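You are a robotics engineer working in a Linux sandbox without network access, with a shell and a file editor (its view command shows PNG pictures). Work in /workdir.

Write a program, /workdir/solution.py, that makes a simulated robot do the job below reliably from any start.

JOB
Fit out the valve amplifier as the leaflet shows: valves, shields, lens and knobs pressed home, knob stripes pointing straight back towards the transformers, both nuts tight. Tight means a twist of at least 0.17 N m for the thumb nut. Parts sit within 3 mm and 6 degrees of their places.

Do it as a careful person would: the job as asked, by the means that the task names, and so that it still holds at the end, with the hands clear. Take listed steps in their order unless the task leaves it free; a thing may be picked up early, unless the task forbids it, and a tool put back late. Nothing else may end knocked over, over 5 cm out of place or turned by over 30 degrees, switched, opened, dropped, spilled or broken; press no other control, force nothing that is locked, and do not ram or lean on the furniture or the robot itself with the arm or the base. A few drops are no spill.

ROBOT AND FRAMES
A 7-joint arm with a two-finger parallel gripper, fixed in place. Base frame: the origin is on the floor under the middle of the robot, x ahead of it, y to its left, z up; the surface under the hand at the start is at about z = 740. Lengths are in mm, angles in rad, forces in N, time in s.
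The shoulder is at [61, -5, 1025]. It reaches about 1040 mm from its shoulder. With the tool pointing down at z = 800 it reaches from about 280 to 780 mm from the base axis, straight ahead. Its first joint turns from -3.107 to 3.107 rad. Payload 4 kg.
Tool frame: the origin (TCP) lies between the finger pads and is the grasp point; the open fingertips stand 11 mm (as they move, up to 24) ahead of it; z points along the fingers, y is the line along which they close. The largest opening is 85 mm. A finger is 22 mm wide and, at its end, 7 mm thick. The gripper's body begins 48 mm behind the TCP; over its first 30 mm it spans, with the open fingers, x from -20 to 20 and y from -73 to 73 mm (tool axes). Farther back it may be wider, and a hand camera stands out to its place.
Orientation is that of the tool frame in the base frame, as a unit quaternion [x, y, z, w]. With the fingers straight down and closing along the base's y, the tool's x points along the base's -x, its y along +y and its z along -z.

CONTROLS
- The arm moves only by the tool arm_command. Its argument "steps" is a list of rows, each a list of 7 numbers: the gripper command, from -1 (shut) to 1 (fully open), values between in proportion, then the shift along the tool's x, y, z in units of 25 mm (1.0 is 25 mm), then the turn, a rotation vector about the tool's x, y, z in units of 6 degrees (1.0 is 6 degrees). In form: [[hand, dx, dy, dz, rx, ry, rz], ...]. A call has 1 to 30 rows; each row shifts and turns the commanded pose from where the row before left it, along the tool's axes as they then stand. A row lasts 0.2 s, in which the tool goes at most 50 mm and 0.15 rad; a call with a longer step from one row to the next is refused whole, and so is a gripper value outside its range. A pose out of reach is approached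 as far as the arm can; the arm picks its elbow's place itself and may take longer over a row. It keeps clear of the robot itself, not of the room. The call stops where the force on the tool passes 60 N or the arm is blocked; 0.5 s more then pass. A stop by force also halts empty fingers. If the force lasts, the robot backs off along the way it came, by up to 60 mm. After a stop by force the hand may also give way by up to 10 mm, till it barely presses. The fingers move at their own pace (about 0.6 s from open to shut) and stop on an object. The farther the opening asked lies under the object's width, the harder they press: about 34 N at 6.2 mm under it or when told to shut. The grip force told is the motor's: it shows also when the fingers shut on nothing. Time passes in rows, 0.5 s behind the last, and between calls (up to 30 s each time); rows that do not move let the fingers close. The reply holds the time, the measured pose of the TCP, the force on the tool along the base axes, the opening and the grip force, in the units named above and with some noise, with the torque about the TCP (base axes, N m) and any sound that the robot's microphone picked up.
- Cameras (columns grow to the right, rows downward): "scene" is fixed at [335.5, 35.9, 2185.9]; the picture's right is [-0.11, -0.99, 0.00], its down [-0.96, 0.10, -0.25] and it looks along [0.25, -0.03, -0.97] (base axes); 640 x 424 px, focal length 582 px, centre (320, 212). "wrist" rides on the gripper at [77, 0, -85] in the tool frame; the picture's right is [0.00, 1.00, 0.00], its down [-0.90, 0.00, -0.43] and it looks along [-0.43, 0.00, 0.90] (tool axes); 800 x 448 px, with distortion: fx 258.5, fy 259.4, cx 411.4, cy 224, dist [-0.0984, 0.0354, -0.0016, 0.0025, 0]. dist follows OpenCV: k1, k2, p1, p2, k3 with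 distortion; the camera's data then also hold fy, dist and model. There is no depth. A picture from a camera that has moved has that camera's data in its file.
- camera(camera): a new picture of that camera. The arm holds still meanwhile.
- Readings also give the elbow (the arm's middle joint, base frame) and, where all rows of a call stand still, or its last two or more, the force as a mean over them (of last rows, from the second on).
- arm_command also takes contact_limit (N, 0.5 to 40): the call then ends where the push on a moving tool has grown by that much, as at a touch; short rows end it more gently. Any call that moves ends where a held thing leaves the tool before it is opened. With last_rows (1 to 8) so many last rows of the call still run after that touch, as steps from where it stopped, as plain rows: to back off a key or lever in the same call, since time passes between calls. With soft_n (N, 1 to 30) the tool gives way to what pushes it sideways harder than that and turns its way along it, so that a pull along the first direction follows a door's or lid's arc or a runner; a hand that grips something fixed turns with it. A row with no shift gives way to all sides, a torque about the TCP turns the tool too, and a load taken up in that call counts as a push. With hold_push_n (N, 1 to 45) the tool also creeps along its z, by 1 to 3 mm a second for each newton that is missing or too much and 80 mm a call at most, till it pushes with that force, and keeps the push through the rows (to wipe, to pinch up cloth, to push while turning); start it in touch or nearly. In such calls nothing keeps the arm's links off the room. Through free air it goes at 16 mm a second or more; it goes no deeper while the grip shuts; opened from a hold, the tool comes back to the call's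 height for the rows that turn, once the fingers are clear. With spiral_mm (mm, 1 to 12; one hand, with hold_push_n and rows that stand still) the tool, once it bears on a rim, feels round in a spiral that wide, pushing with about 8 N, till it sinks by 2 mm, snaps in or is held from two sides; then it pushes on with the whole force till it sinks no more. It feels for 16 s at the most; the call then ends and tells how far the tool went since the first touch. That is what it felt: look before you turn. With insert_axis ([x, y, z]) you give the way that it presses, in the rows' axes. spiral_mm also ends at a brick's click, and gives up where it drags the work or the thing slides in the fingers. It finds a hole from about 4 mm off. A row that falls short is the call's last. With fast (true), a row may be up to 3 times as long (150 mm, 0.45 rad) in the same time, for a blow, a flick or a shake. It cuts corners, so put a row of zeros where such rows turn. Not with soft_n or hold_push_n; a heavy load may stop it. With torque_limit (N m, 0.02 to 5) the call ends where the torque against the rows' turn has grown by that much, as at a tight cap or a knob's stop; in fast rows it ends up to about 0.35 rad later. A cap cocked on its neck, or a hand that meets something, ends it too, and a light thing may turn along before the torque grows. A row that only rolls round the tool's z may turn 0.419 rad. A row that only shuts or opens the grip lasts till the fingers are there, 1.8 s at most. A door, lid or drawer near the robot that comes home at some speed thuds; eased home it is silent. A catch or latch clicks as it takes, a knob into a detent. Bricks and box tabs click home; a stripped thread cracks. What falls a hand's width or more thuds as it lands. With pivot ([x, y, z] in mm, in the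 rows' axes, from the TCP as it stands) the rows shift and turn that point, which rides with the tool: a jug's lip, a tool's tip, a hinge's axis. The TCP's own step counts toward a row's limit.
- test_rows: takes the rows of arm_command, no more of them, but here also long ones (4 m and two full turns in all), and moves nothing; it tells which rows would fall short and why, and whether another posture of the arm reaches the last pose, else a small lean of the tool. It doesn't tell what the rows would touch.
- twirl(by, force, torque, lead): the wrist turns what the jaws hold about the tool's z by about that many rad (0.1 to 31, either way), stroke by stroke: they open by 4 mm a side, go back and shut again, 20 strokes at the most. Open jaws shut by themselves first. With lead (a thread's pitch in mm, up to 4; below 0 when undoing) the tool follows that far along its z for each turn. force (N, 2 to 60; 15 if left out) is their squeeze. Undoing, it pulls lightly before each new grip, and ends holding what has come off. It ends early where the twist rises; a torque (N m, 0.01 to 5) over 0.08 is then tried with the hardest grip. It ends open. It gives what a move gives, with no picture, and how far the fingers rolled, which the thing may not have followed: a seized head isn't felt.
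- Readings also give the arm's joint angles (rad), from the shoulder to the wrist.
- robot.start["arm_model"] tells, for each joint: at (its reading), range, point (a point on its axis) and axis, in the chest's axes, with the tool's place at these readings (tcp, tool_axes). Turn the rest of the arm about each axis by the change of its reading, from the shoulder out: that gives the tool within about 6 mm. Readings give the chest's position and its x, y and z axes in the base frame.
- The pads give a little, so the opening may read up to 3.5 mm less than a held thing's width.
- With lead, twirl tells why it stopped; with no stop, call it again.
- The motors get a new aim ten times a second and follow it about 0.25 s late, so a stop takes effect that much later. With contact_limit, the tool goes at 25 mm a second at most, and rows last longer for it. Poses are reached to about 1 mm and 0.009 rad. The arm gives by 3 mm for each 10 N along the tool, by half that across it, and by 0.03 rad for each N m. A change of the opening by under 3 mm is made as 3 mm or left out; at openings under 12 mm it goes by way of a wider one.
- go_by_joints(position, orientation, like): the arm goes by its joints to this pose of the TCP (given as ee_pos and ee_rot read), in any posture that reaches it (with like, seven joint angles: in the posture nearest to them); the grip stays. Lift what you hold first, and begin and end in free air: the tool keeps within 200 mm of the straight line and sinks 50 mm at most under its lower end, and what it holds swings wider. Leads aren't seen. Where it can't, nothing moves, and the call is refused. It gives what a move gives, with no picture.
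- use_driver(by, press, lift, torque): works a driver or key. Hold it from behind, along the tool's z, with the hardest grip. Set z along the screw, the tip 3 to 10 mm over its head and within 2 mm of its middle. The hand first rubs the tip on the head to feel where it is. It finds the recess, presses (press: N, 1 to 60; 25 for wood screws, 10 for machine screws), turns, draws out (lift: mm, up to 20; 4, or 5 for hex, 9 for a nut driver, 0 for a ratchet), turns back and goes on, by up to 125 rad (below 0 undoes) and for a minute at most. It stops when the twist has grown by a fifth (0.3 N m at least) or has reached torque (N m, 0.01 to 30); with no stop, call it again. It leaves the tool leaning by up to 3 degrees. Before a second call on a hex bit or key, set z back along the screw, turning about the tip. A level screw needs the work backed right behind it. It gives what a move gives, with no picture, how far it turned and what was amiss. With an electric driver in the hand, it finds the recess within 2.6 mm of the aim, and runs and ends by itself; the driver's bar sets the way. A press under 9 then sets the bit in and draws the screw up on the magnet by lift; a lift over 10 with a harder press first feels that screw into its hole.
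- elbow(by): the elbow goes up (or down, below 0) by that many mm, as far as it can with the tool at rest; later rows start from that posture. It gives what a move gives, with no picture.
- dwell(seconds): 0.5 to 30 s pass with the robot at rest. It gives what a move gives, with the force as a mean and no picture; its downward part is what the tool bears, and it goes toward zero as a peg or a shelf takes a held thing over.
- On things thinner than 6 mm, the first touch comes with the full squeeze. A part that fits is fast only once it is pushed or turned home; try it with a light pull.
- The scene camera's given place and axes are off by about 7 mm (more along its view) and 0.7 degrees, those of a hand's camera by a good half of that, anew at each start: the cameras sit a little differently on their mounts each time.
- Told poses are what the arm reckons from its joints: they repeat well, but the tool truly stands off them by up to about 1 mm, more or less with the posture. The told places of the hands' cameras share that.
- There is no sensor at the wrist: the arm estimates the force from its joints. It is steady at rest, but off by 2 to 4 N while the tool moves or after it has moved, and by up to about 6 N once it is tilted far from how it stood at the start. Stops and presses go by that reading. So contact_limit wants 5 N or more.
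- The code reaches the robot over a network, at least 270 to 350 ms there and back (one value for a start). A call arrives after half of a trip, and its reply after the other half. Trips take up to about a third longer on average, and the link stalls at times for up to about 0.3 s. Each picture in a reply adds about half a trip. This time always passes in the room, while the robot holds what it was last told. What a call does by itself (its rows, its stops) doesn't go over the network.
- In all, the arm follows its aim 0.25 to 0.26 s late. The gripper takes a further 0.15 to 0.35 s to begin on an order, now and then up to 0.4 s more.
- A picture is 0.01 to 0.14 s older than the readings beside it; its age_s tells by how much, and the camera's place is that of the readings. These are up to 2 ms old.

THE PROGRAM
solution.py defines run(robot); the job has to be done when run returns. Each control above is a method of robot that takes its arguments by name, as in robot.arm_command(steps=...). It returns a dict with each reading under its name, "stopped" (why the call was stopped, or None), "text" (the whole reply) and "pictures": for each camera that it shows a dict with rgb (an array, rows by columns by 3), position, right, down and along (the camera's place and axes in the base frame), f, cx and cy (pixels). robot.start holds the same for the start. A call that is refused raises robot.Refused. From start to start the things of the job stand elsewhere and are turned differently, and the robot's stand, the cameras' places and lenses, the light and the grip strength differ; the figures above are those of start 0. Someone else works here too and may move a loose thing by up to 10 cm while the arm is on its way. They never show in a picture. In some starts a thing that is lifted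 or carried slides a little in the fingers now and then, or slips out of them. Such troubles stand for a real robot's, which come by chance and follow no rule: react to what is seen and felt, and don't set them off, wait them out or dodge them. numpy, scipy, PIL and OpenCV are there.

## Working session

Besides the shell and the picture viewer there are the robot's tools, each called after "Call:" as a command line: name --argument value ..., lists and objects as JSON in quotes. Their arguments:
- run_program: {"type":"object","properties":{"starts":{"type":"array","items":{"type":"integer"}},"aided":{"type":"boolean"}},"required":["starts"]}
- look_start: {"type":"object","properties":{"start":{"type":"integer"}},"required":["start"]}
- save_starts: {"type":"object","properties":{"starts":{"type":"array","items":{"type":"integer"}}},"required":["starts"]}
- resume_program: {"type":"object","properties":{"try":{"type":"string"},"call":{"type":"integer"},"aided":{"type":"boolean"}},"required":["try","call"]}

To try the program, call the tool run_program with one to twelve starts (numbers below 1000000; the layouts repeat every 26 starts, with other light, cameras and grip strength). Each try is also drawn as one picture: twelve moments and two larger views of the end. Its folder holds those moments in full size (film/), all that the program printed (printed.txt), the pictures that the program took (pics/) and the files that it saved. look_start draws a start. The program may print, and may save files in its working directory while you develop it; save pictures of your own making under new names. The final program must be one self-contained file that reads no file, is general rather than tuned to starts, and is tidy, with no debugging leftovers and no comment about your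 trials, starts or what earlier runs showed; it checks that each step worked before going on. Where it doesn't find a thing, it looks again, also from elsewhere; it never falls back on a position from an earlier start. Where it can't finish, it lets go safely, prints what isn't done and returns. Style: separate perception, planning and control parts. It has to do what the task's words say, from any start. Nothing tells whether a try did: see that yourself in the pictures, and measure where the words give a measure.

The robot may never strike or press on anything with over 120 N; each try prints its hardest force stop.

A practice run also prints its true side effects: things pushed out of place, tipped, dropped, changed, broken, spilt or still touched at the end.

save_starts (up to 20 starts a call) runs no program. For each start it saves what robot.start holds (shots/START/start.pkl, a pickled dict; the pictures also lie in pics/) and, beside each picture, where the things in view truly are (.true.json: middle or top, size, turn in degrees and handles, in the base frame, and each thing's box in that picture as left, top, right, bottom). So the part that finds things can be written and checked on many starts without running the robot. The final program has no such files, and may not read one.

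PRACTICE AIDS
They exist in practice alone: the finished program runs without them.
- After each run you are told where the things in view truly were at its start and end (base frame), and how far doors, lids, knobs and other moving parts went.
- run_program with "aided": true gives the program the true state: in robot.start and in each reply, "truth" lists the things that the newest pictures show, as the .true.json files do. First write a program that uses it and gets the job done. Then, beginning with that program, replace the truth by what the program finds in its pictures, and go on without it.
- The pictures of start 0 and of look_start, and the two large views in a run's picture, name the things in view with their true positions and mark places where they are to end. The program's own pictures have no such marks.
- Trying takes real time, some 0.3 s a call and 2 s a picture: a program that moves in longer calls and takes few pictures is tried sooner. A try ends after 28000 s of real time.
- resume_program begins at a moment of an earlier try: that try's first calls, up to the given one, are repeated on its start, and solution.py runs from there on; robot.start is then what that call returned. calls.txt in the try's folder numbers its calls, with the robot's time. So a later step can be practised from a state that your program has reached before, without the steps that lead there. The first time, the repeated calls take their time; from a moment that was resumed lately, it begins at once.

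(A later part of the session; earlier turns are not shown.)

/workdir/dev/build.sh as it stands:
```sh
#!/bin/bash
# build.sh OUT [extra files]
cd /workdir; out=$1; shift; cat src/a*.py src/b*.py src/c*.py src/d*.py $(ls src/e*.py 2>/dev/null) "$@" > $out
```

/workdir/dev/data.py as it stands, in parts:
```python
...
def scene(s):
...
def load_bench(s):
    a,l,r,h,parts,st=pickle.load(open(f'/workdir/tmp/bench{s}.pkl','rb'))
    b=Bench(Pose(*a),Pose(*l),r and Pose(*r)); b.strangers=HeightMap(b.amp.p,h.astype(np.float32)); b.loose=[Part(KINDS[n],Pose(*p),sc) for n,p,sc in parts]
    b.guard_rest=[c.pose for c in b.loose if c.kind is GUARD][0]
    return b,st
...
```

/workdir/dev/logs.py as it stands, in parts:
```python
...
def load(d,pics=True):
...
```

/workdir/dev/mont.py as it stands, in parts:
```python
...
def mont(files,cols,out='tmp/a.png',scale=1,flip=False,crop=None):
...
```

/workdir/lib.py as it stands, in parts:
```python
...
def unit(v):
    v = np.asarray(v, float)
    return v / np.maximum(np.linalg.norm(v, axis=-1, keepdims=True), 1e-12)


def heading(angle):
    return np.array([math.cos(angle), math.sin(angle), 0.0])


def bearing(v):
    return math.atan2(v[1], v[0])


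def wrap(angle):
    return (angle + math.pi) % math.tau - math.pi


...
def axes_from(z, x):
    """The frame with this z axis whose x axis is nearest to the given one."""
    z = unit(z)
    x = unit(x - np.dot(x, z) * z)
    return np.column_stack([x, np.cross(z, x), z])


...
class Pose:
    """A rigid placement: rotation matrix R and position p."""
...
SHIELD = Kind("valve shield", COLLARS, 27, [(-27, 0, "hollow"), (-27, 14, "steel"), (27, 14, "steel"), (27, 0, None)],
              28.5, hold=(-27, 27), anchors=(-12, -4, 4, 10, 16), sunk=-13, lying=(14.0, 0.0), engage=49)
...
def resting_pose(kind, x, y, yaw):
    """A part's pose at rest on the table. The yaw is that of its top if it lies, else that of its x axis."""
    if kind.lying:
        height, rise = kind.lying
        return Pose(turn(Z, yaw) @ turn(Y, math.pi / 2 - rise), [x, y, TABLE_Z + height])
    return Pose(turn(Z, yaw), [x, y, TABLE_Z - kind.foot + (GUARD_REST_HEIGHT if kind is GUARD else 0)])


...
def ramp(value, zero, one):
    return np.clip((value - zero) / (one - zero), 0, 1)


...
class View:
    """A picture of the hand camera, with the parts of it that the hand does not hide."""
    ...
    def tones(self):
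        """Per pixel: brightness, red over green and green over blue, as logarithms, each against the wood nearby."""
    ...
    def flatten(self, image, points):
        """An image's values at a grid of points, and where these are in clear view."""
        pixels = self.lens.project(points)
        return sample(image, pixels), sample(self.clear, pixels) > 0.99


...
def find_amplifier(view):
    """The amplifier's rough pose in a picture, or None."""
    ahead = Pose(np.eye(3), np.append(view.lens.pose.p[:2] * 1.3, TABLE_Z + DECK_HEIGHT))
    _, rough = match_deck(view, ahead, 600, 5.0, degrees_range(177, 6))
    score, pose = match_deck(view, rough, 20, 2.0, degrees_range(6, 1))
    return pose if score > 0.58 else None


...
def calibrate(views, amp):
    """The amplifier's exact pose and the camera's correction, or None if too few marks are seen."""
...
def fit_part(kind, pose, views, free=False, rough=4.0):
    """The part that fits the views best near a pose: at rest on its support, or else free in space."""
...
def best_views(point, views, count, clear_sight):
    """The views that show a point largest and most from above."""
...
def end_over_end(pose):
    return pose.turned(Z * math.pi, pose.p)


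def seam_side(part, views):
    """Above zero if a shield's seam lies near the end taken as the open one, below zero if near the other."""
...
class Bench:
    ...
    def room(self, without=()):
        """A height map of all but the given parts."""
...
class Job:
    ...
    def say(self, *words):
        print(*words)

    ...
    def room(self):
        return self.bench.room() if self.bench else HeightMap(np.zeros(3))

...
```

Call:
resume_program --try "020_start14" --call 127 --aided true

```text
start 14: the program ran to its end; ended at 301 s after 9 calls; force stops 0; side effects: none; picture: runs/024_start14/film.png
truly, at the start (base frame, mm): valve amplifier middle [675.0, -10.0, 821.0], turned -90.0 degrees; valve guard middle [736.0, -338.0, 757.0], turned -107.0 degrees; small valve middle [593.0, 443.0, 750.0], turned -28.0 degrees; small valve middle [527.0, 348.0, 750.0], turned -165.0 degrees; small valve middle [824.0, 280.0, 750.0], turned -77.0 degrees; output valve middle [782.0, 210.0, 755.0], turned 116.0 degrees; output valve middle [479.0, 45.0, 755.0], turned -129.0 degrees; rectifier valve middle [419.0, 227.0, 758.0], turned 117.0 degrees; valve shield middle [777.0, 331.0, 754.0], turned 178.0 degrees; valve shield middle [713.0, 309.0, 754.0], turned 139.0 degrees; valve shield middle [484.0, 330.0, 754.0], turned 148.0 degrees; amplifier knob middle [521.0, -230.0, 748.0], turned 74.0 degrees; amplifier knob middle [626.0, -310.0, 748.0], turned 136.0 degrees; amplifier knob middle [559.0, -276.0, 748.0], turned -96.0 degrees; amplifier knob middle [645.0, -471.0, 748.0], turned 39.0 degrees; lamp lens middle [465.0, -396.0, 748.0], turned 0.0 degrees
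truly, at the end (base frame, mm): valve amplifier middle [675.0, -10.0, 821.0], turned -90.0 degrees; valve guard middle [736.0, -338.0, 757.0], turned -107.0 degrees; small valve middle [593.0, 443.0, 750.0], turned -28.0 degrees; small valve middle [527.0, 348.0, 750.0], turned -165.0 degrees; small valve middle [824.0, 280.0, 750.0], turned -77.0 degrees; output valve middle [687.0, -10.0, 829.0], turned 109.0 degrees; output valve middle [687.0, 52.0, 829.0], turned 122.0 degrees; rectifier valve middle [687.0, -72.0, 831.0], turned 90.0 degrees; valve shield middle [777.0, 331.0, 754.0], turned 178.0 degrees; valve shield middle [713.0, 309.0, 754.0], turned 139.0 degrees; valve shield middle [484.0, 330.0, 754.0], turned 148.0 degrees; amplifier knob middle [521.0, -230.0, 748.0], turned 74.0 degrees; amplifier knob middle [626.0, -310.0, 748.0], turned 136.0 degrees; amplifier knob middle [559.0, -276.0, 748.0], turned -96.0 degrees; amplifier knob middle [645.0, -471.0, 748.0], turned 39.0 degrees; lamp lens middle [465.0, -396.0, 748.0], turned 0.0 degrees
[[-0.6 -0.1  0.8]
 [-0.1  1.   0.1]
 [-0.8 -0.  -0.6]]
0 [-0.2 -0.2 -0.1] [ 0.3 -0.2  0. ] [-2.6, -2.1, 7.2] [0.19, -0.02, 0.38]  1.0 38.4
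1 [ 0.4 -0.3 -1. ] [ 0.2 -0.2 -0. ] [-4.7, -1.9, 10.3] [0.2, 0.06, 0.23]  2.0 38.4
2 [ 0.5  0.1 -2.7] [ 0.  -0.4  0. ] [-2.9, -1.0, 11.8] [0.1, -0.04, 0.27]  3.0 38.4
3 [ 0.7  0.  -3.1] [ 0.1 -0.1  0.1] [-2.3, -0.5, 14.0] [0.04, -0.08, 0.2]  4.0 38.4
4 [ 0.9  0.2 -3.9] [-0.3 -0.1  0.3] [-2.2, -0.6, 17.3] [0.14, -0.04, 0.19]  5.0 38.4
5 [ 0.8 -0.1 -4.4] [-0.  -0.3 -0.2] [-1.8, -0.6, 20.8] [-0.02, -0.1, 0.08]  6.0 38.4
6 [ 0.6  0.  -4.9] [-0.  -0.4 -0.2] [-3.2, -0.2, 24.5] [0.01, -0.06, 0.08]  7.1 38.4
7 [-0.5 -0.5 -8.8] [ 0.2 -0.2  0.1] [-1.9, -0.8, 23.5] [0.1, -0.3, 0.05] heard: snap 8.1 38.4
  open [673.8 -73.5 850.5] F [-1.4, -1.5, 3.4] gap 52.4 []
```

```bash
cd /workdir && cat src/b1_view.py | sed -n 1,258p
```

```text
# ======================================================================================
# Perception
# ======================================================================================


class Lens:
    """A camera's place and optics. The correction of its mounting is a shift and a turn in its own axes."""

    def __init__(self, picture, correction):
        told = Pose(axes_from(picture["along"], np.array(picture["right"])), picture["position"])
        self.error = Pose(Rotation.from_rotvec(correction[3:]).as_matrix(), correction[:3])
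        self.pose = told @ self.error
        self.focal = np.array([picture["f"], picture.get("fy", picture["f"])])
        self.centre = np.array([picture["cx"], picture["cy"]]) - 0.5
        self.distortion = np.array(picture.get("dist", np.zeros(5)), float)

    def project(self, points):
        """Pixels of points in the base frame; those behind the camera land far outside the picture."""
        return self.project_local((np.asarray(points, float) - self.pose.p) @ self.pose.R)

    def project_local(self, local):
        depth = np.maximum(local[..., 2], 1e-3)
        x, y = np.clip(local[..., 0] / depth, -4, 4), np.clip(local[..., 1] / depth, -4, 4)
        k1, k2, p1, p2 = self.distortion[:4]
        r2 = x * x + y * y
        radial = 1 + r2 * (k1 + k2 * r2)
        bent = np.stack([x * radial + 2 * p1 * x * y + p2 * (r2 + 2 * x * x),
                         y * radial + 2 * p2 * x * y + p1 * (r2 + 2 * y * y)], -1)
        return bent * self.focal + self.centre


def sample(image, pixels, outside=0.0):
    """Image values at an array of (column, row) positions with two leading dimensions."""
    pixels = np.asarray(pixels, np.float32)
    return cv2.remap(image, pixels[..., 0], pixels[..., 1], cv2.INTER_LINEAR, borderValue=(outside,) * 3)


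def plane_grid(frame, half_x, half_y, step):
    """Points on a frame's xy plane: rows run along its y, columns along its x."""
    x, y = (np.arange(-round(half / step), round(half / step) + 1) * step for half in (half_x, half_y))
    return frame.p + x[None, :, None] * frame.R[:, 0] + y[:, None, None] * frame.R[:, 1]


def fill_hull(mask, pixels, value):
    cv2.fillConvexPoly(mask, cv2.convexHull(np.clip(pixels, -3000, 3000).round().astype(np.int32)), value)


COLOURS = ["wood", "black", "glass", "dome", "pins", "steel", "hollow", "orange", "red", "brass"]


def ramp(value, zero, one):
    return np.clip((value - zero) / (one - zero), 0, 1)


def colour_fits(light, redness, yellowness):
    """How well tones fit each of COLOURS, from 0 to 1. Wood is at zero in all three."""
    grey = ramp(yellowness, -0.05, -0.17) * ramp(redness, 0.15, 0.05)
    dull = ramp(yellowness, 0.45, 0.3) * ramp(redness, 0.3, 0.2)
    dark = ramp(light, -0.4, -0.8) * dull
    dim = ramp(light, -0.15, -0.4) * dull
    wood = ramp(np.abs(yellowness), 0.18, 0.1) * ramp(np.abs(redness), 0.13, 0.07) * ramp(light, -0.75, -0.4)
    return [wood,
            np.maximum(dark, 0.5 * grey),
            np.maximum(grey * ramp(light, 0.3, -0.3).clip(0.5), 0.6 * dim) * ramp(light, -1.2, -0.85),
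            ramp(light, -0.3, -0.65) * dull,
            np.maximum(grey, 0.5 * dim),
            np.maximum(grey, 0.4 * dim) * ramp(light, -0.7, -0.45),
            np.maximum(dark, 0.5 * np.maximum(grey, dim)),
            ramp(redness, 0.12, 0.3) * ramp(redness, 0.85, 0.65) * ramp(yellowness, -0.2, 0),
            ramp(redness, 0.3, 0.7),
            ramp(yellowness, 0.15, 0.45) * ramp(redness, 0.38, 0.24)]


class View:
    """A picture of the hand camera, with the parts of it that the hand does not hide."""

    def __init__(self, picture, opening, correction):
        self.picture, self.opening = picture, opening
        self.rgb = picture["rgb"].astype(np.float32)
        self.correct(correction)

    def correct(self, correction):
        self.lens = Lens(self.picture, correction)
        to_camera = (CAMERA_ON_HAND @ self.lens.error).inverse()
        fingers = [loft_points(piece, 20) * side for piece in finger_pieces(self.opening)
                   for side in ([1, 1, 1], [1, -1, 1])]
        hidden = np.zeros(self.rgb.shape[:2], np.uint8)
        for points in fingers + [loft_points(piece, 20) for piece in HAND_PIECES]:
            fill_hull(hidden, self.lens.project_local(to_camera(points)), 1)
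        margin = 9 if np.any(correction) else 35
        self.clear = 1 - cv2.dilate(hidden, np.ones((margin, margin), np.uint8)).astype(np.float32)

    def tones(self):
        """Per pixel: brightness, red over green and green over blue, as logarithms, each against the wood nearby."""
        red, green, blue = cv2.split(np.log(cv2.GaussianBlur(self.rgb, (0, 0), 0.5) + 8))
        tones = cv2.merge([(red + 2 * green + blue) / 4, red - green, green - blue])
        coarse = tones[2::4, 2::4]
        wood = (self.clear[2::4, 2::4] > 0) & np.all((coarse > [3.8, 0.13, 0.28]) & (coarse < [6, 0.45, 0.7]), axis=2)
        typical = np.median(coarse[wood], axis=0) if wood.sum() > 200 else np.array([4.7, 0.26, 0.46])
        weight = (wood & np.all(np.abs(coarse - typical) < [1, 0.07, 0.14], axis=2)).astype(np.float32)
        nearby = ((cv2.GaussianBlur(coarse * weight[..., None], (0, 0), 10) + 0.01 * typical)
                  / (cv2.GaussianBlur(weight, (0, 0), 10) + 0.01)[..., None])
        return tones - cv2.resize(nearby.astype(np.float32), tones.shape[1::-1])

    def colours(self):
        """One layer for each of COLOURS, stacked row-wise: how well each pixel fits it, from 0 to 255."""
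        return (np.vstack(colour_fits(*cv2.split(self.tones))) * 255).astype(np.uint8)

    def colour_at(self, points, layers):
        """How well the points fit the given layers of COLOURS, from 0 to 1."""
        pixels = self.lens.project(points)
        rows = len(self.rgb)
        pixels[..., 1] = np.clip(pixels[..., 1], 0, rows - 1) + rows * layers
        return sample(self.colours, pixels) / np.float32(255)

    def cover(self, mask, points, value):
        """Paints the outline of a convex thing, given by points on it, into a mask of the picture."""
        ahead = unit(points - self.lens.pose.p) @ self.lens.pose.axis > 0.35
        if np.count_nonzero(ahead) > 2:
            fill_hull(mask, self.lens.project(points[ahead]), value)

    def flatten(self, image, points):
        """An image's values at a grid of points, and where these are in clear view."""
        pixels = self.lens.project(points)
        return sample(image, pixels), sample(self.clear, pixels) > 0.99


# ---- The amplifier and the camera's mounting ----


def deck_print(x, y):
    """The brightness of the amplifier's deck at these points, seen from above, and where it counts."""
    def within(places, radius):
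        return np.min([np.hypot(x - a, y - b) for a, b in places], axis=0) < radius

    shade = np.where(np.abs(y) < 111, np.where(np.abs(x) < 148, 1.0, np.where(np.abs(x) < 162, 0.15, 0.5)), 0.5)
    shade[within(RINGS, 21) & ~within(RINGS, 16.8)] = 0.1
    shade[within(COLLARS, 12) | within(DIALS + [LAMP], 4)] = 0.5
    for a, b in TRANSFORMERS:
        shade[(np.abs(x - a) < 39) & (np.abs(y - b) < 25)] = 0.1
    return shade, (np.abs(x) < 170) & (np.abs(y + 10) < 115)


def best_match(image, template, mask=None):
    """The best correlation, and its (x, y) offset from the image's middle in pixels."""
    scores = np.nan_to_num(cv2.matchTemplate(image, template, cv2.TM_CCOEFF_NORMED, mask=mask), posinf=0, neginf=0)
    _, score, _, (u, v) = cv2.minMaxLoc(scores)
    if not (0 < u < scores.shape[1] - 1 and 0 < v < scores.shape[0] - 1):
        return 0.0, np.zeros(2)
    peak = [at + 0.5 * (before - after) / min(before + after - 2 * score, -1e-9)
            for at, (before, _, after) in ((u, scores[v, u - 1:u + 2]), (v, scores[v - 1:v + 2, u]))]
    return score, np.array(peak) - (np.array(scores.shape[::-1]) - 1) / 2


def slide_and_turn(image, frame, step, drawing, half, yaws):
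    """Matches a drawing, which gives a shade and a mask for points, to an image taken over a frame's plane.

    Gives the best correlation and the drawing's pose there.
    """
    best = 0.0, frame
    for yaw in yaws:
        x, y, _ = plane_grid(Pose(turn(Z, -yaw), np.zeros(3)), half, half, step).transpose(2, 0, 1)
        shade, mask = (layer.astype(np.float32) for layer in drawing(x, y))
        score, offset = best_match(image.astype(np.float32), cv2.GaussianBlur(shade, (0, 0), 0.8), mask)
        if score > best[0]:
            best = score, frame @ Pose(turn(Z, yaw), np.append(offset * step, 0))
    return best


def degrees_range(half, step):
    return np.radians(np.arange(-half, half + step / 2, step))


def match_deck(view, guess, span, step, yaws):
    """Looks for the deck's print round a guess; gives the best score and pose."""
    blue, clear = view.flatten(np.sqrt(view.rgb[..., 2]), plane_grid(guess, span + 200, span + 200, step))
    if clear.sum() * step ** 2 < 4e4:
        return 0.0, guess
    return slide_and_turn(np.where(clear, blue, np.median(blue[clear])), guess, step, deck_print, 200, yaws)


def find_amplifier(view):
    """The amplifier's rough pose in a picture, or None."""
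    ahead = Pose(np.eye(3), np.append(view.lens.pose.p[:2] * 1.3, TABLE_Z + DECK_HEIGHT))
    _, rough = match_deck(view, ahead, 600, 5.0, degrees_range(177, 6))
    score, pose = match_deck(view, rough, 20, 2.0, degrees_range(6, 1))
    return pose if score > 0.58 else None


def mark_template(dial, step):
    """A printed dial or socket ring as a template and its mask."""
    x, y, _ = plane_grid(Pose(np.eye(3), np.zeros(3)), 24, 24, step).transpose(2, 0, 1)
    r = np.hypot(x, y)
    ink, mask = (r > 16.8) & (r < 21), (r > 12.5) & (r < 24)
    if dial:
        ink = np.any([np.hypot(x - 14.5 * math.sin(a), y - 14.5 * math.cos(a)) < (0.8 if a else 1.5)
                      for a in degrees_range(120, 30)], axis=0)
        mask = (r > 11.8) & (r < 18) & (y > -13)
    return cv2.GaussianBlur(1 - ink.astype(np.float32), (0, 0), 0.5 / step), mask.astype(np.float32)


def find_marks(view, amp, span):
    """The dials and rings seen near their expected places, as (point on the deck, pixel) pairs.

    A wide search allows for a wrong scale, and takes only the rings.
    """
    step, found = 0.4, []
    searches = [(RINGS, False, 2, 0.4)] if span > 8 else [(DIALS, True, 1, 0.5), (RINGS, False, 2, 0.75)]
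    for places, dial, channel, least in searches:
        template, mask = mark_template(dial, step)
        for x, y in places:
            frame = amp @ Pose(np.eye(3), [x, y, 0])
            patch, clear = view.flatten(view.rgb[..., channel], plane_grid(frame, 24 + span, 24 + span, step))
            if clear.mean() > 0.9:
                score, offset = best_match(patch, template, mask)
                if score > least:
                    found.append((np.array([x, y, 0.0]), view.lens.project(frame(np.append(offset * step, 0)))))
    return found


def adjust(views, sightings, amp, correction, with_camera):
    """Fits the amplifier's pose, and the camera's correction if asked, to the marks seen in each view.

    The arm's told poses are slightly off in each posture, so each view may also shift a little.
    """
    seen = [(view, *map(np.array, zip(*marks))) for view, marks in zip(views, sightings) if marks]
    spread = np.array([6, 6, 12, 0.015, 0.015, 0.015])

    def unpack(v):
        return amp.turned(Z * v[3], amp.p).shifted(v[:3]), v[4:10] * spread if with_camera else correction

    def residuals(v):
        pose, mounting = unpack(v)
        errors = [(Lens(view.picture, mounting).project(pose(points) + shift) - pixels).ravel() / 0.3
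                  for (view, points, pixels), shift in zip(seen, v[10:].reshape(-1, 3))]
        return np.concatenate(errors + [v[4:10], v[10:] / 0.4, [(pose.p[2] - TABLE_Z - DECK_HEIGHT) / 0.7]])

    start = np.concatenate([np.zeros(4), correction / spread, np.zeros(3 * len(seen))])
    return unpack(least_squares(residuals, start, loss="soft_l1", f_scale=2, x_scale="jac").x)


def calibrate(views, amp):
    """The amplifier's exact pose and the camera's correction, or None if too few marks are seen."""
    correction = np.zeros(6)
    guesses = [match_deck(view, amp, 20, 2.0, degrees_range(3, 1))[1] for view in views]
    for span in (16.0, 5.0, 2.5, 2.0):
        sightings = [find_marks(view, guess, span) for view, guess in zip(views, guesses)]
        if sum(len(marks) >= 2 for marks in sightings) < 4:
            return None
        amp, correction = adjust(views, sightings, amp, correction, with_camera=True)
        guesses = [amp] * len(views)
        for view in views:
            view.correct(correction)
    return amp, correction
```

```bash
cd /workdir && cat dev/logs.py dev/mont.py; cat tmp/q3.py; grep -n -i "shield" -A3 runs/020_start7/say.txt | head -40
```

```text
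import pickle, cv2, numpy as np, glob, json
def load(d,pics=True):
    out=[]; f=open(f'{d}/log.pkl','rb')
    while True:
        try: out.append(pickle.load(f))
        except (EOFError,pickle.UnpicklingError): break
    if pics:
        files={c:sorted(glob.glob(f'{d}/pics/*_{c}.png'),key=lambda f:int(f.split('/')[-1].split('_')[0])) for c in('wrist','scene')}
        for n,name,args,r in out:
            if isinstance(r,dict) and r.get('pictures'):
                for c,p in r['pictures'].items():
                    p['file']=files[c].pop(0); p['rgb']=cv2.imread(p['file'])[:,:,::-1].copy()
    return out
def shots(d):
    """wrist pictures with the gap at the time, and the merged truth"""
    L=load(d); out=[]; T=[]; gap=85
    for n,name,a,r in L:
        if not isinstance(r,dict): continue
        gap=r.get('finger_gap',gap)
        if r.get('pictures') and n: out.append((r['pictures']['wrist'],gap))
        for t in r.get('truth') or []:
            if not any(u['name']==t['name'] and np.abs(np.subtract(u['centre'],t['centre'])).max()<3 for u in T): T.append(t)
    return out,T,L[0][3]
import sys, cv2, numpy as np
def mont(files,cols,out='tmp/a.png',scale=1,flip=False,crop=None):
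    ims=[]
    for f in files:
        im=cv2.imread(f) if isinstance(f,str) else f
        if flip: im=im[::-1,::-1]
        if crop: im=im[crop[1]:crop[3],crop[0]:crop[2]]
        im=cv2.resize(np.ascontiguousarray(im),None,fx=scale,fy=scale,interpolation=cv2.INTER_CUBIC if scale>1 else cv2.INTER_AREA)
        if isinstance(f,str): cv2.putText(im,f.split('/')[-1][:-4],(3,14),0,.5,(0,255,255),1)
        ims.append(im)
    h=max(i.shape[0] for i in ims); w=max(i.shape[1] for i in ims)
    ims=[cv2.copyMakeBorder(i,0,h-i.shape[0],0,w-i.shape[1],0) for i in ims]
    while len(ims)%cols: ims.append(ims[0]*0)
    cv2.imwrite(out,np.vstack([np.hstack(ims[i:i+cols]) for i in range(0,len(ims),cols)]))
import sys; sys.path.insert(0,'.')
from dev.data import *
PL={OUTPUT:RINGS,RECTIFIER:RINGS,SMALL:COLLARS,SHIELD:COLLARS,KNOB:DIALS,NUT:POSTS,LENS:[LAMP],GUARD:[(0,12)]}
for d in sys.argv[1:]:
    L=load(d,False); last=L[0][3]; print(d)
    A=[t for t in L[0][3]['truth'] if t['name']=='valve amplifier'][0]; amp=Pose(turn(Z,math.radians(A['yaw'])),[*A['centre'][:2],792])
    for i,(n,name,a,r) in enumerate(L):
        if not isinstance(r,dict): continue
        if 'ee_pos' in r: last=r
        if name=='camera' and i+2<len(L) and L[i+1][2].get('contact_limit')==6:
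            T=Pose(Rotation.from_quat(last['ee_rot']).as_matrix(),last['ee_pos'])
            c=[t for t in r['truth'] if t['name'] in NAMES]
            t=min(c,key=lambda t:np.linalg.norm(T.inverse()(t['centre'])-[0,0,20])); k=NAMES[t['name']]
            off=min((np.array(t['centre'])-amp([*p,k.seat+k.rise]) for p in PL[k]),key=np.linalg.norm)
            h=unit(T.axis*[1,1,0]); res=[]
            for j in range(i+2,min(i+5,len(L))):
                if 'spiral_mm' not in L[j][2]: break
                tx=L[j][3]['text']; res.append(('SNAP' if 'snap' in tx else '')+''.join(l[:60] for l in tx.split('\n') if 'went since' in l).replace('the tool went since the first touch:','').replace(' ','')[:18]+('S' if 'sank' in tx else 'L' if 'slid' in tx else '?'))
            print(n,t['name'][:6],'off(al,lat,z)',np.round([off@h,off@np.cross(Z,h),off[2]],1),'tilt',t['tilt'],'yaw-h',round(math.degrees(wrap(math.radians(t['yaw']-90)-bearing(h)))),'slant',round(math.degrees(angle_between(T.axis,-Z))),'load',T.inverse()(t['centre']).round(0),*res)
54:284 valve shield (-75, -42) fit [381. 184.] 3.9
55-290   seen 0.83 moved 0.5 177
56-290   plan lost
57:292 valve shield (-75, -42) fit [380. 184.] 4.9
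58-297   seen 0.79 moved 0.3 180
59-297   plan lost
60:299 valve shield (-75, -42) fit [381. 184.] 4.6
61-304   seen 0.83 moved 0.5 180
62-304   plan lost
63:306 valve shield (-75, -42) fit [380. 184.] 4.9
64-311   seen 0.79 moved 0.6 180
65-311   plan lost
66:313 valve shield (-75, -42) fit [381. 184.] 4.6
67-318   seen 0.83 moved 0.9 180
68-318   plan lost
69:320 valve shield (-75, -42) fit [380. 184.] 4.9
70-325   seen 0.78 moved 0.6 179
71-325   plan lost
72:327 valve shield (-75, -42) fit [381. 184.] 4.6
73-332   seen 0.83 moved 0.6 179
74-332   plan lost
75:334 valve shield (-75, -42) fit [380. 184.] 4.9
76-339   seen 0.79 moved 0.7 180
77-339   plan lost
78:341 valve shield (-75, -42) fit [381. 184.] 4.6
79-346   seen 0.84 moved 0.6 180
80-346   plan lost
81:348 valve shield (-75, -42) fit [380. 184.] 4.9
82-353   seen 0.78 moved 0.6 180
83-353   plan lost
84:355 valve shield (-75, -42) fit [381. 184.] 4.6
85-360   seen 0.84 moved 0.7 180
86-360   plan lost
87:362 valve shield (-75, -42) fit [380. 184.] 4.9
88-367   seen 0.78 moved 0.7 180
89-367   plan lost
90:369 valve shield (-75, -42) fit [381. 184.] 4.6
91-374   seen 0.83 moved 0.7 179
92-374   plan lost
93:376 valve shield (-75, -42) fit [380. 184.] 4.9
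```

```bash
cd /workdir && dev/build.sh lib.py && cat dev/data.py && cat > tmp/s1.py <<'EOF'
import sys; sys.path.insert(0,'.')
from dev.data import *
from dev.mont import mont
L=load('runs/020_start7')
ims=[]
for n,name,a,r in L:
    if name=='camera' and 284<n<305:
        p=r['pictures']['wrist']; print(n,p['file'],np.round(p['position']),np.round(p['along'],2),[ (t['centre'],t['yaw']) for t in r['truth'] if 'shield' in t['name']])
        ims.append(p['file'])
mont(ims[:4],2)
EOF
python tmp/s1.py
```

```text
import sys,pickle,os; sys.path.insert(0,'/workdir')
from dev.logs import *; from dev.mont import *; from lib import *
import lib
np.set_printoptions(suppress=True,precision=2,linewidth=200)
NAMES={'output valve':OUTPUT,'rectifier valve':RECTIFIER,'small valve':SMALL,'valve shield':SHIELD,'valve guard':GUARD,'thumb nut':NUT,'amplifier knob':KNOB,'lamp lens':LENS}
KINDS={k.name:k for k in LEAFLET_ORDER}
def folder(s): return f'/workdir/runs/{"014" if s<12 else "016" if s<19 else "017"}_start{s}'
def scene(s):
    P,T,st=shots(folder(s)); f=f'/workdir/tmp/cal{s}.pkl'
    if not os.path.exists(f):
        V=[View(p_,g,np.zeros(6)) for p_,g in P]; amp,corr=calibrate(V,find_amplifier(V[0])); pickle.dump((amp.R,amp.p,corr),open(f,'wb'))
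    R,p,corr=pickle.load(open(f,'rb'))
    V=[View(p_,g,corr) for p_,g in P]; parts=[]
    for t in T:
        if t['name'] in NAMES:
            k=NAMES[t['name']]; y=t['yaw']+{OUTPUT:-90,RECTIFIER:-90,SMALL:-90,KNOB:90}.get(k,0)
            parts.append((k,resting_pose(k,*t['centre'][:2],math.radians(y)),t))
    return V,Pose(R,p),parts,T,st
def save_bench(s,b,st):
    P=lambda p:None if p is None else (p.R,p.p)
    pickle.dump((P(b.amp),P(b.leaflet),P(b.rack),b.strangers.heights.astype(np.int16),[(c.kind.name,P(c.pose),c.score) for c in b.loose],{k:v for k,v in st.items() if k!='pictures'}),open(f'/workdir/tmp/bench{s}.pkl','wb'))
def load_bench(s):
    a,l,r,h,parts,st=pickle.load(open(f'/workdir/tmp/bench{s}.pkl','rb'))
    b=Bench(Pose(*a),Pose(*l),r and Pose(*r)); b.strangers=HeightMap(b.amp.p,h.astype(np.float32)); b.loose=[Part(KINDS[n],Pose(*p),sc) for n,p,sc in parts]
    b.guard_rest=[c.pose for c in b.loose if c.kind is GUARD][0]
    return b,st
def draw(b,room=None):
    room=room or b.room(); im=cv2.applyColorMap(((room.heights-740)*1.6).clip(0,255).astype(np.uint8),cv2.COLORMAP_TURBO)
    for c in b.loose:
        if c.kind.lying: r,k=room.cells(c.pose([0,0,c.kind.top])); cv2.circle(im,(int(k),int(r)),5,(255,255,255),-1)
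    return np.ascontiguousarray(im.transpose(1,0,2)[::-1,::-1][420:1220,130:1470])
288 runs/020_start7/pics/328_wrist.png [ 370.  244. 1109.] [ 0.1  -0.56 -0.82] [([739.0, 288.0, 754.0], -165.0), ([679.0, 201.0, 754.0], -19.0), ([380.0, 183.0, 754.0], -82.0)]
290 runs/020_start7/pics/330_wrist.png [370. 242. 937.] [ 0.11 -0.55 -0.83] [([739.0, 288.0, 754.0], -165.0), ([679.0, 201.0, 754.0], -19.0), ([380.0, 183.0, 754.0], -82.0)]
295 runs/020_start7/pics/336_wrist.png [ 387.  133. 1109.] [-0.08  0.56 -0.83] [([739.0, 288.0, 754.0], -165.0), ([679.0, 201.0, 754.0], -19.0), ([380.0, 183.0, 754.0], -82.0)]
297 runs/020_start7/pics/338_wrist.png [388. 133. 937.] [-0.07  0.56 -0.82] [([739.0, 288.0, 754.0], -165.0), ([679.0, 201.0, 754.0], -19.0), ([380.0, 183.0, 754.0], -82.0)]
302 runs/020_start7/pics/343_wrist.png [ 373.  243. 1109.] [ 0.07 -0.56 -0.82] [([739.0, 288.0, 754.0], -165.0), ([679.0, 201.0, 754.0], -19.0), ([380.0, 183.0, 754.0], -82.0)]
304 runs/020_start7/pics/345_wrist.png [374. 243. 937.] [ 0.07 -0.56 -0.82] [([739.0, 288.0, 754.0], -165.0), ([679.0, 201.0, 754.0], -19.0), ([380.0, 183.0, 754.0], -82.0)]
```

View /workdir/tmp/a.png

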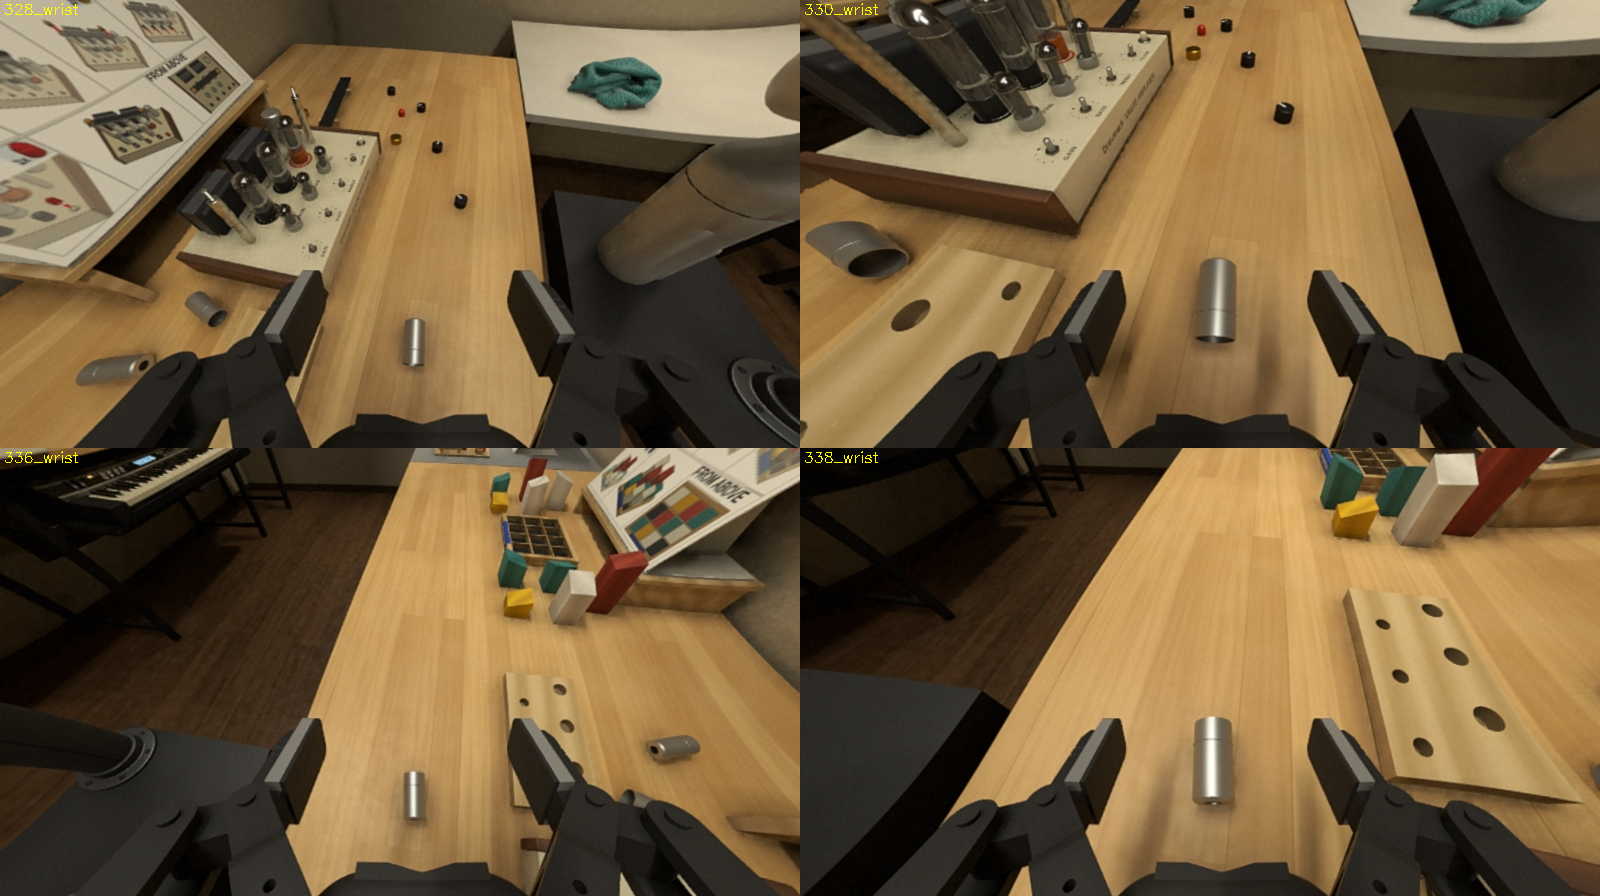

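```bash
cd /workdir && cat >> dev/data.py <<'EOF'
def replay(d):
    """log, corrected views by call number, amp pose"""
    L=load(d); gap=85; P={}
    for n,name,a,r in L:
        if isinstance(r,dict):
            gap=r.get('finger_gap',gap)
            if n and r.get('pictures'): P[n]=(r['pictures']['wrist'],gap,r.get('truth'))
    f=f'{d}/cal.pkl'
    if not os.path.exists(f):
        V=[View(p,g,np.zeros(6)) for p,g,_ in list(P.values())[:17]]; amp,corr=calibrate(V,find_amplifier(V[0])); pickle.dump((amp.R,amp.p,corr),open(f,'wb'))
    R,p,corr=pickle.load(open(f,'rb'))
    class VV(dict):
        def __missing__(s,n): s[n]=View(P[n][0],P[n][1],corr); s[n].truth=P[n][2]; return s[n]
    V=VV(); V.calls=list(P)
    return L,V,Pose(R,p)
EOF
cat > tmp/s1.py <<'EOF'
import sys; sys.path.insert(0,'.')
from dev.data import *
L,V,amp=replay('runs/020_start7')
ims=[]
for ns in ((288,290),(295,297)):
  vs=[V[n] for n in ns]
  for yaw in (-82,98):
    p=fit_part(SHIELD,resting_pose(SHIELD,380,183,math.radians(yaw)),vs)
    print(ns,yaw,p.pose.p,round(p.score,3),[round(float(seam_side(p,[v])),3) for v in vs])
    if yaw==-82:
      for view in vs:
        heights=np.arange(-30,30.1,.5)
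        towards = axes_from(p.pose.axis, view.lens.pose.p - p.pose.p)
        arc = 14 * np.array([towards @ heading(a) for a in np.linspace(-1.4, 1.4, 60)])
        im,_=view.flatten(view.rgb, p.pose.p + arc[:, None] + np.outer(heights, p.pose.axis)); ims.append(im[:,:,::-1].astype(np.uint8))
mont(ims,2,scale=4)
EOF
python tmp/s1.py
```

```text
(288, 290) -82 [380.48 183.95 754.  ] 0.828 [0.006, -0.001]
(288, 290) 98 [380.44 184.17 754.  ] 0.817 [-0.007, 0.002]
(295, 297) -82 [380.76 184.13 754.  ] 0.781 [-0.007, -0.002]
(295, 297) 98 [380.8  183.88 754.  ] 0.788 [0.007, 0.003]
```

View /workdir/tmp/a.png

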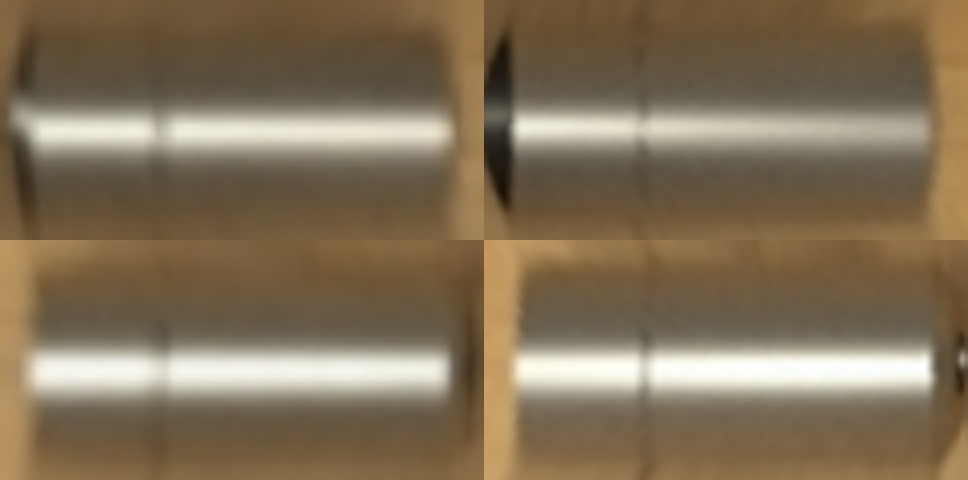

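```bash
cd /workdir && cat > tmp/s2.py <<'EOF'
import sys; sys.path.insert(0,'.')
from dev.data import *
from multiprocessing import Pool
def one(s):
    V,amp,parts,T,st=scene(s); b,_=load_bench(s); room=b.room(); out=[]
    for c in b.loose:
        if c.kind is SHIELD:
            vs=best_views(c.pose.p,V,4,room.clear_sight); prof=[]; ends=[]
            heights=np.arange(-21,21.1,.5)
            for view in vs:
                towards = axes_from(c.pose.axis, view.lens.pose.p - c.pose.p)
                arc = 14 * np.array([towards @ heading(a) for a in np.linspace(-.8,.8,15)])
                light,clear=view.flatten(view.tones[...,0], c.pose.p + arc[:, None] + np.outer(heights, c.pose.axis))
                line=light.mean(0); prof.append((line[:-8]+line[8:])/2-line[4:-4])
            prof=np.mean(prof,0); h=heights[4:-4]
            t=min([t for k,_,t in parts if k is SHIELD],key=lambda t:np.linalg.norm(t['centre']-c.pose.p),default=None)
            other=fit_part(SHIELD,end_over_end(c.pose),vs); me=fit_part(SHIELD,c.pose,vs)
            out.append((s,round(math.degrees(wrap(bearing(c.pose.axis)-math.radians(t['yaw'])))) if t else None,float(h[prof.argmax()]),round(float(prof[abs(h+10)<2].max()),3),round(float(prof[abs(h-10)<2].max()),3),round(float(me.score-other.score),3)))
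    return out
with Pool(4) as p:
    for o in p.map(one,[s for s in range(26) if s!=17]): print(*o)
EOF
nproc; python tmp/s2.py
```

```text
2
(0, 1, -13.5, -0.005, 0.004, 0.083) (0, 0, -8.5, 0.013, 0.005, 0.079) (0, 0, -9.5, 0.029, 0.002, 0.041)
(1, 2, -11.0, 0.013, 0.0, 0.192) (1, 2, -10.5, 0.015, 0.001, -0.004) (1, -1, -10.0, 0.032, 0.002, 0.005)
(2, 0, -10.0, 0.031, 0.001, 0.064) (2, 178, 11.0, 0.001, 0.041, 0.025) (2, -179, 10.5, 0.001, 0.037, 0.029)
(3, -2, -9.5, 0.018, 0.001, 0.027) (3, 180, 10.5, 0.0, 0.08, 0.017) (3, -177, 10.5, 0.001, 0.05, 0.01)
(4, 179, 10.5, 0.006, 0.042, 0.011) (4, 2, -10.5, 0.017, 0.003, 0.015) (4, 5, -7.5, 0.002, 0.001, 0.01)
(5, 179, 10.5, -0.0, 0.048, -0.002) (5, 179, 10.5, 0.004, 0.069, 0.023) (5, 0, -9.5, 0.026, 0.009, 0.016)
(6, 0, -9.5, 0.098, 0.001, 0.13) (6, 0, -9.0, 0.029, 0.001, 0.034) (6, 178, 10.0, 0.002, 0.032, 0.03)
(7, -180, 9.5, 0.01, 0.015, 0.006) (7, 1, -7.0, 0.007, 0.001, 0.016) (7, -178, 10.5, 0.002, 0.049, 0.027)
(8, 0, -10.5, 0.018, 0.002, 0.041) (8, 2, -9.5, 0.034, 0.002, 0.017) (8, 1, -12.5, 0.001, 0.001, 0.001)
(9, -1, -9.0, 0.026, 0.002, 0.081) (9, -2, -13.0, -0.001, 0.002, 0.01) (9, 1, -10.0, 0.076, 0.002, 0.017)
(10, 0, -10.5, 0.029, 0.002, 0.133) (10, -1, -10.0, 0.035, 0.003, 0.027) (10, 179, -15.5, 0.002, 0.005, 0.003)
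(11, 0, -10.0, 0.017, 0.001, 0.041) (11, -179, 10.0, 0.002, 0.051, 0.022) (11, -3, -13.0, 0.005, 0.001, 0.031)
(12, -179, 10.5, 0.002, 0.051, 0.002) (12, -179, 11.5, 0.002, 0.006, 0.003) (12, 179, 10.5, 0.003, 0.039, 0.007)
(13, 7, -11.0, 0.007, 0.001, 0.007) (13, 1, -10.0, 0.035, 0.001, 0.017) (13, 6, -5.5, 0.004, -0.001, 0.024)
(14, 0, -10.0, 0.03, 0.002, 0.029) (14, 1, -10.0, 0.032, 0.001, 0.041) (14, 4, -7.0, 0.006, 0.001, 0.005)
(15, 0, -8.5, 0.004, 0.001, 0.068) (15, -1, -11.0, 0.012, 0.001, 0.092) (15, -1, -9.5, 0.003, 0.002, 0.027)
(16, 0, -9.0, 0.012, 0.002, 0.091) (16, -179, 10.0, 0.001, 0.051, 0.019) (16, 178, 10.0, 0.001, 0.049, 0.004)
(18, -1, -6.5, 0.0, 0.004, 0.039) (18, -179, 8.5, 0.003, 0.008, -0.029) (18, 0, -15.0, 0.005, 0.002, -0.002)
(19, 0, -7.0, 0.014, 0.002, 0.01) (19, 179, 10.5, 0.006, 0.024, 0.01) (19, 0, -10.0, 0.072, 0.003, 0.008)
(20, 179, 10.5, -0.001, 0.033, 0.018) (20, 2, -11.5, 0.007, 0.003, -0.001) (20, -102, -6.0, 0.014, 0.004, 0.013)
(21, 1, -12.5, 0.005, 0.003, 0.11) (21, 180, 10.5, 0.001, 0.02, 0.001) (21, 2, -12.0, 0.011, 0.001, 0.007)
(22, 0, -9.5, 0.018, 0.001, 0.007) (22, 179, 10.5, 0.001, 0.058, 0.043) (22, -5, -10.5, 0.025, 0.002, 0.016)
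(23, 101, -10.0, 0.019, 0.003, 0.075) (23, -1, -8.0, 0.006, 0.0, 0.04) (23, -2, -10.5, 0.012, 0.001, 0.004)
(24, 1, -10.5, 0.061, 0.004, 0.056) (24, 2, -12.5, 0.007, 0.005, 0.008) (24, 97, 10.5, 0.005, 0.042, 0.006)
(25, 1, 15.0, -0.001, 0.001, 0.107) (25, 3, -12.5, 0.001, 0.001, 0.037) (25, 0, -12.5, 0.007, 0.001, 0.023)
```

```bash
cd /workdir && cat > tmp/s3.py <<'EOF'
import sys; sys.path.insert(0,'.')
from dev.data import *
from multiprocessing import Pool
def feats(pose,view):
    heights=np.arange(-15,15.1,.5); eye=view.lens.pose.p-pose.p
    towards = axes_from(pose.axis, eye)
    arc = 14 * np.array([towards @ heading(a) for a in np.linspace(-.8,.8,15)])
    light,clear=view.flatten(view.tones[...,0], pose.p + arc[:, None] + np.outer(heights, pose.axis))
    line=light.mean(0); dip=(line[:-8]+line[8:])/2-line[4:-4]; h=heights[4:-4]
    seam=dip[abs(h+10)<2].max()-dip[abs(h-10)<2].max()
    end=np.sign(eye@pose.axis); c=pose.p+end*27*pose.axis; cos=abs(unit(view.lens.pose.p-c)@pose.axis)*((view.lens.pose.p-c)@pose.axis*end>0)
    ring=np.array([[c+r*towards@heading(a) for a in np.linspace(0,math.tau,16,endpoint=False)] for r in (7,9)])
    face,_=view.flatten(view.tones[...,0],ring)
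    return np.linalg.norm(eye),seam,end,cos,np.median(face),np.median(light[[0,1,-2,-1]])
def one(s):
    V,amp,parts,T,st=scene(s); b,_=load_bench(s); room=b.room(); out=[]
    for k,pose,t in parts:
        if k is SHIELD and t['centre'][2]<757:
            vs=best_views(pose.p,V,5,room.clear_sight)
            for flip in (0,1):
                p=fit_part(SHIELD,end_over_end(pose) if flip else pose,vs[:4]).pose
                p=end_over_end(p) if flip else p
                out.append((s,flip,np.array([feats(p,v) for v in vs])))
    return out
if __name__=='__main__':
  with Pool(2) as p: R=[x for o in p.map(one,[s for s in range(26) if s!=17]) for x in o]
  pickle.dump(R,open('tmp/sh.pkl','wb'))
  F=np.vstack([f for _,_,f in R])
  for lo,hi in ((.1,.2),(.2,.3),(.3,.4),(.4,.5),(.5,.65),(.65,1)):
    for e in (-1,1):
        m=(F[:,3]>lo)&(F[:,3]<=hi)&(F[:,2]==e)
        if m.any(): print(lo,e,m.sum(),np.percentile(F[m,4],[0,5,25,50,75,95,100]))
  print(np.percentile(F[:,1],[0,5,25,50,75,95,100])*100)
EOF
python tmp/s3.py
```

```text
0.1 -1 41 [-1.28 -0.95 -0.53 -0.31 -0.22 -0.07  0.01]
0.1 1 68 [-0.77 -0.69 -0.55 -0.47 -0.28 -0.19  0.01]
0.2 -1 51 [-1.66 -1.26 -0.92 -0.47 -0.36 -0.18 -0.15]
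0.2 1 39 [-0.84 -0.77 -0.53 -0.35 -0.24 -0.15 -0.14]
0.3 -1 50 [-2.03 -1.91 -0.96 -0.58 -0.49 -0.03  0.41]
0.3 1 48 [-0.71 -0.65 -0.56 -0.39 -0.35 -0.2  -0.14]
0.4 -1 21 [-2.01 -1.99 -1.59 -1.14 -0.61  0.01  0.01]
0.4 1 38 [-0.7  -0.69 -0.43 -0.35 -0.3  -0.09 -0.07]
0.5 -1 74 [-1.81 -1.77 -1.33 -1.04 -0.87 -0.44 -0.03]
0.5 1 46 [-0.69 -0.6  -0.45 -0.36 -0.3  -0.21 -0.17]
0.65 -1 22 [-1.71 -1.68 -1.63 -1.5  -1.27 -1.07 -1.06]
0.65 1 24 [-0.47 -0.46 -0.31 -0.29 -0.22 -0.1  -0.09]
[-2.41 -0.59  0.29  1.71  4.08  8.45 17.37]
```

```bash
cd /workdir && cat > tmp/s4.py <<'EOF'
import sys; sys.path.insert(0,'.')
from dev.data import *
from tmp.s3 import feats
R=pickle.load(open('tmp/sh.pkl','rb'))
def verdict(F,w=0.15):
    d,seam,end,cos,face,_=F.T
    ev=np.clip(-0.75-face,-0.3*ramp(cos,.35,.55),0.4*ramp(cos,.1,.25))*-end
    return seam.sum(),w*ev.sum()
v=np.array([verdict(f[:4]) for _,_,f in R]); t=v.sum(1)
print(np.sort(t)[:16]*100, len(t)); print([(R[i][0],R[i][1],(v[i]*100).round(1)) for i in np.argsort(t)[:8]])
for d in ('020_start7','020_start14','020_start0'):
    L,V,amp=replay('runs/'+d)
    for line in open(f'runs/{d}/say.txt'):
        w=line.split()
        if 'shield' in line and 'fit' in w:
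            n=int(w[0]); ns=[c for c in V.calls if c>n][:2]
            if n>480: break
            xy=[float(x) for x in line.split('[')[1].split(']')[0].split()]
            t=min([t for t in V[ns[1]].truth if 'shield' in t['name']],key=lambda t:np.linalg.norm(np.array(t['centre'][:2])-xy))
            p=fit_part(SHIELD,resting_pose(SHIELD,*t['centre'][:2],math.radians(t['yaw'])),[V[c] for c in ns]).pose
            F=np.array([feats(p,V[c]) for c in ns]); print(d,n,(np.array(verdict(F))*100).round(1),F[:,1]*100,F[:,2:5].ravel(),p.p-t['centre'])
EOF
python tmp/s4.py | awk 'NR<9 || /start14|start0/' | head -30
```

```text
[-11.72 -10.89  -5.68  -5.56  -2.38   1.94   2.1    2.24   2.26   2.32   2.39   2.44   3.04   3.52   3.74   3.83] 150
[(20, 1, array([-3.5, -8.2])), (20, 0, array([-2.8, -8.1])), (23, 0, array([-1. , -4.7])), (23, 1, array([-1.1, -4.5])), (24, 0, array([-2.2, -0.2])), (18, 1, array([ 4.1, -2.1])), (7, 0, array([2.1, 0. ])), (24, 1, array([2.2, 0. ]))]
020_start7 284 [15.4  2.1] [7.07 8.32] [-1.    0.09 -0.49 -1.    0.16 -0.89] [0.48 0.95 0.  ]
020_start7 292 [16.1  0. ] [ 5.82 10.33] [ 1.    0.06 -0.57  1.    0.12 -0.44] [0.76 1.13 0.  ]
020_start7 299 [8.5 2.6] [3.78 4.7 ] [-1.    0.09 -0.45 -1.    0.16 -0.95] [0.38 1.19 0.  ]
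020_start7 306 [23.3  0. ] [ 7.74 15.57] [ 1.    0.06 -0.6   1.    0.13 -0.4 ] [0.94 1.49 0.  ]
020_start7 313 [16.2  2.4] [ 5.08 11.12] [-1.    0.09 -0.49 -1.    0.17 -0.91] [0.12 1.13 0.  ]
020_start7 320 [21.2  0. ] [ 7.77 13.38] [ 1.    0.07 -0.54  1.    0.12 -0.43] [0.72 1.36 0.  ]
020_start14 359 [22.4  0. ] [ 3.6  18.82] [-1.    0.   -0.21 -1.    0.   -0.07] [1.5  1.31 0.  ]
020_start14 386 [14.4  0. ] [9.51 4.91] [ 1.    0.   -0.19  1.    0.   -0.22] [1.89 1.31 0.  ]
020_start14 414 [4.9 0. ] [0.52 4.39] [ 1.    0.04 -0.16  1.    0.08 -0.18] [1.45 2.22 0.  ]
020_start14 452 [1. 0.] [-0.56  1.57] [ 1.    0.08 -0.15  1.    0.14 -0.03] [ 2.67 -7.27  0.  ]
020_start14 458 [1.2 0. ] [0.26 0.93] [ 1.    0.07 -0.05  1.    0.13 -0.03] [-5.53  7.99  0.  ]
020_start14 465 [3.3 0. ] [0.83 2.48] [ 1.    0.05 -0.15  1.    0.09  0.01] [-5.13  5.84  0.  ]
020_start14 472 [1.1 0. ] [0.55 0.55] [ 1.    0.06 -0.03  1.    0.12 -0.03] [-5.21  6.31  0.  ]
020_start14 479 [4.5 0. ] [1.11 3.38] [ 1.    0.07 -0.14  1.    0.14 -0.04] [ 3.13 -7.04  0.  ]
```

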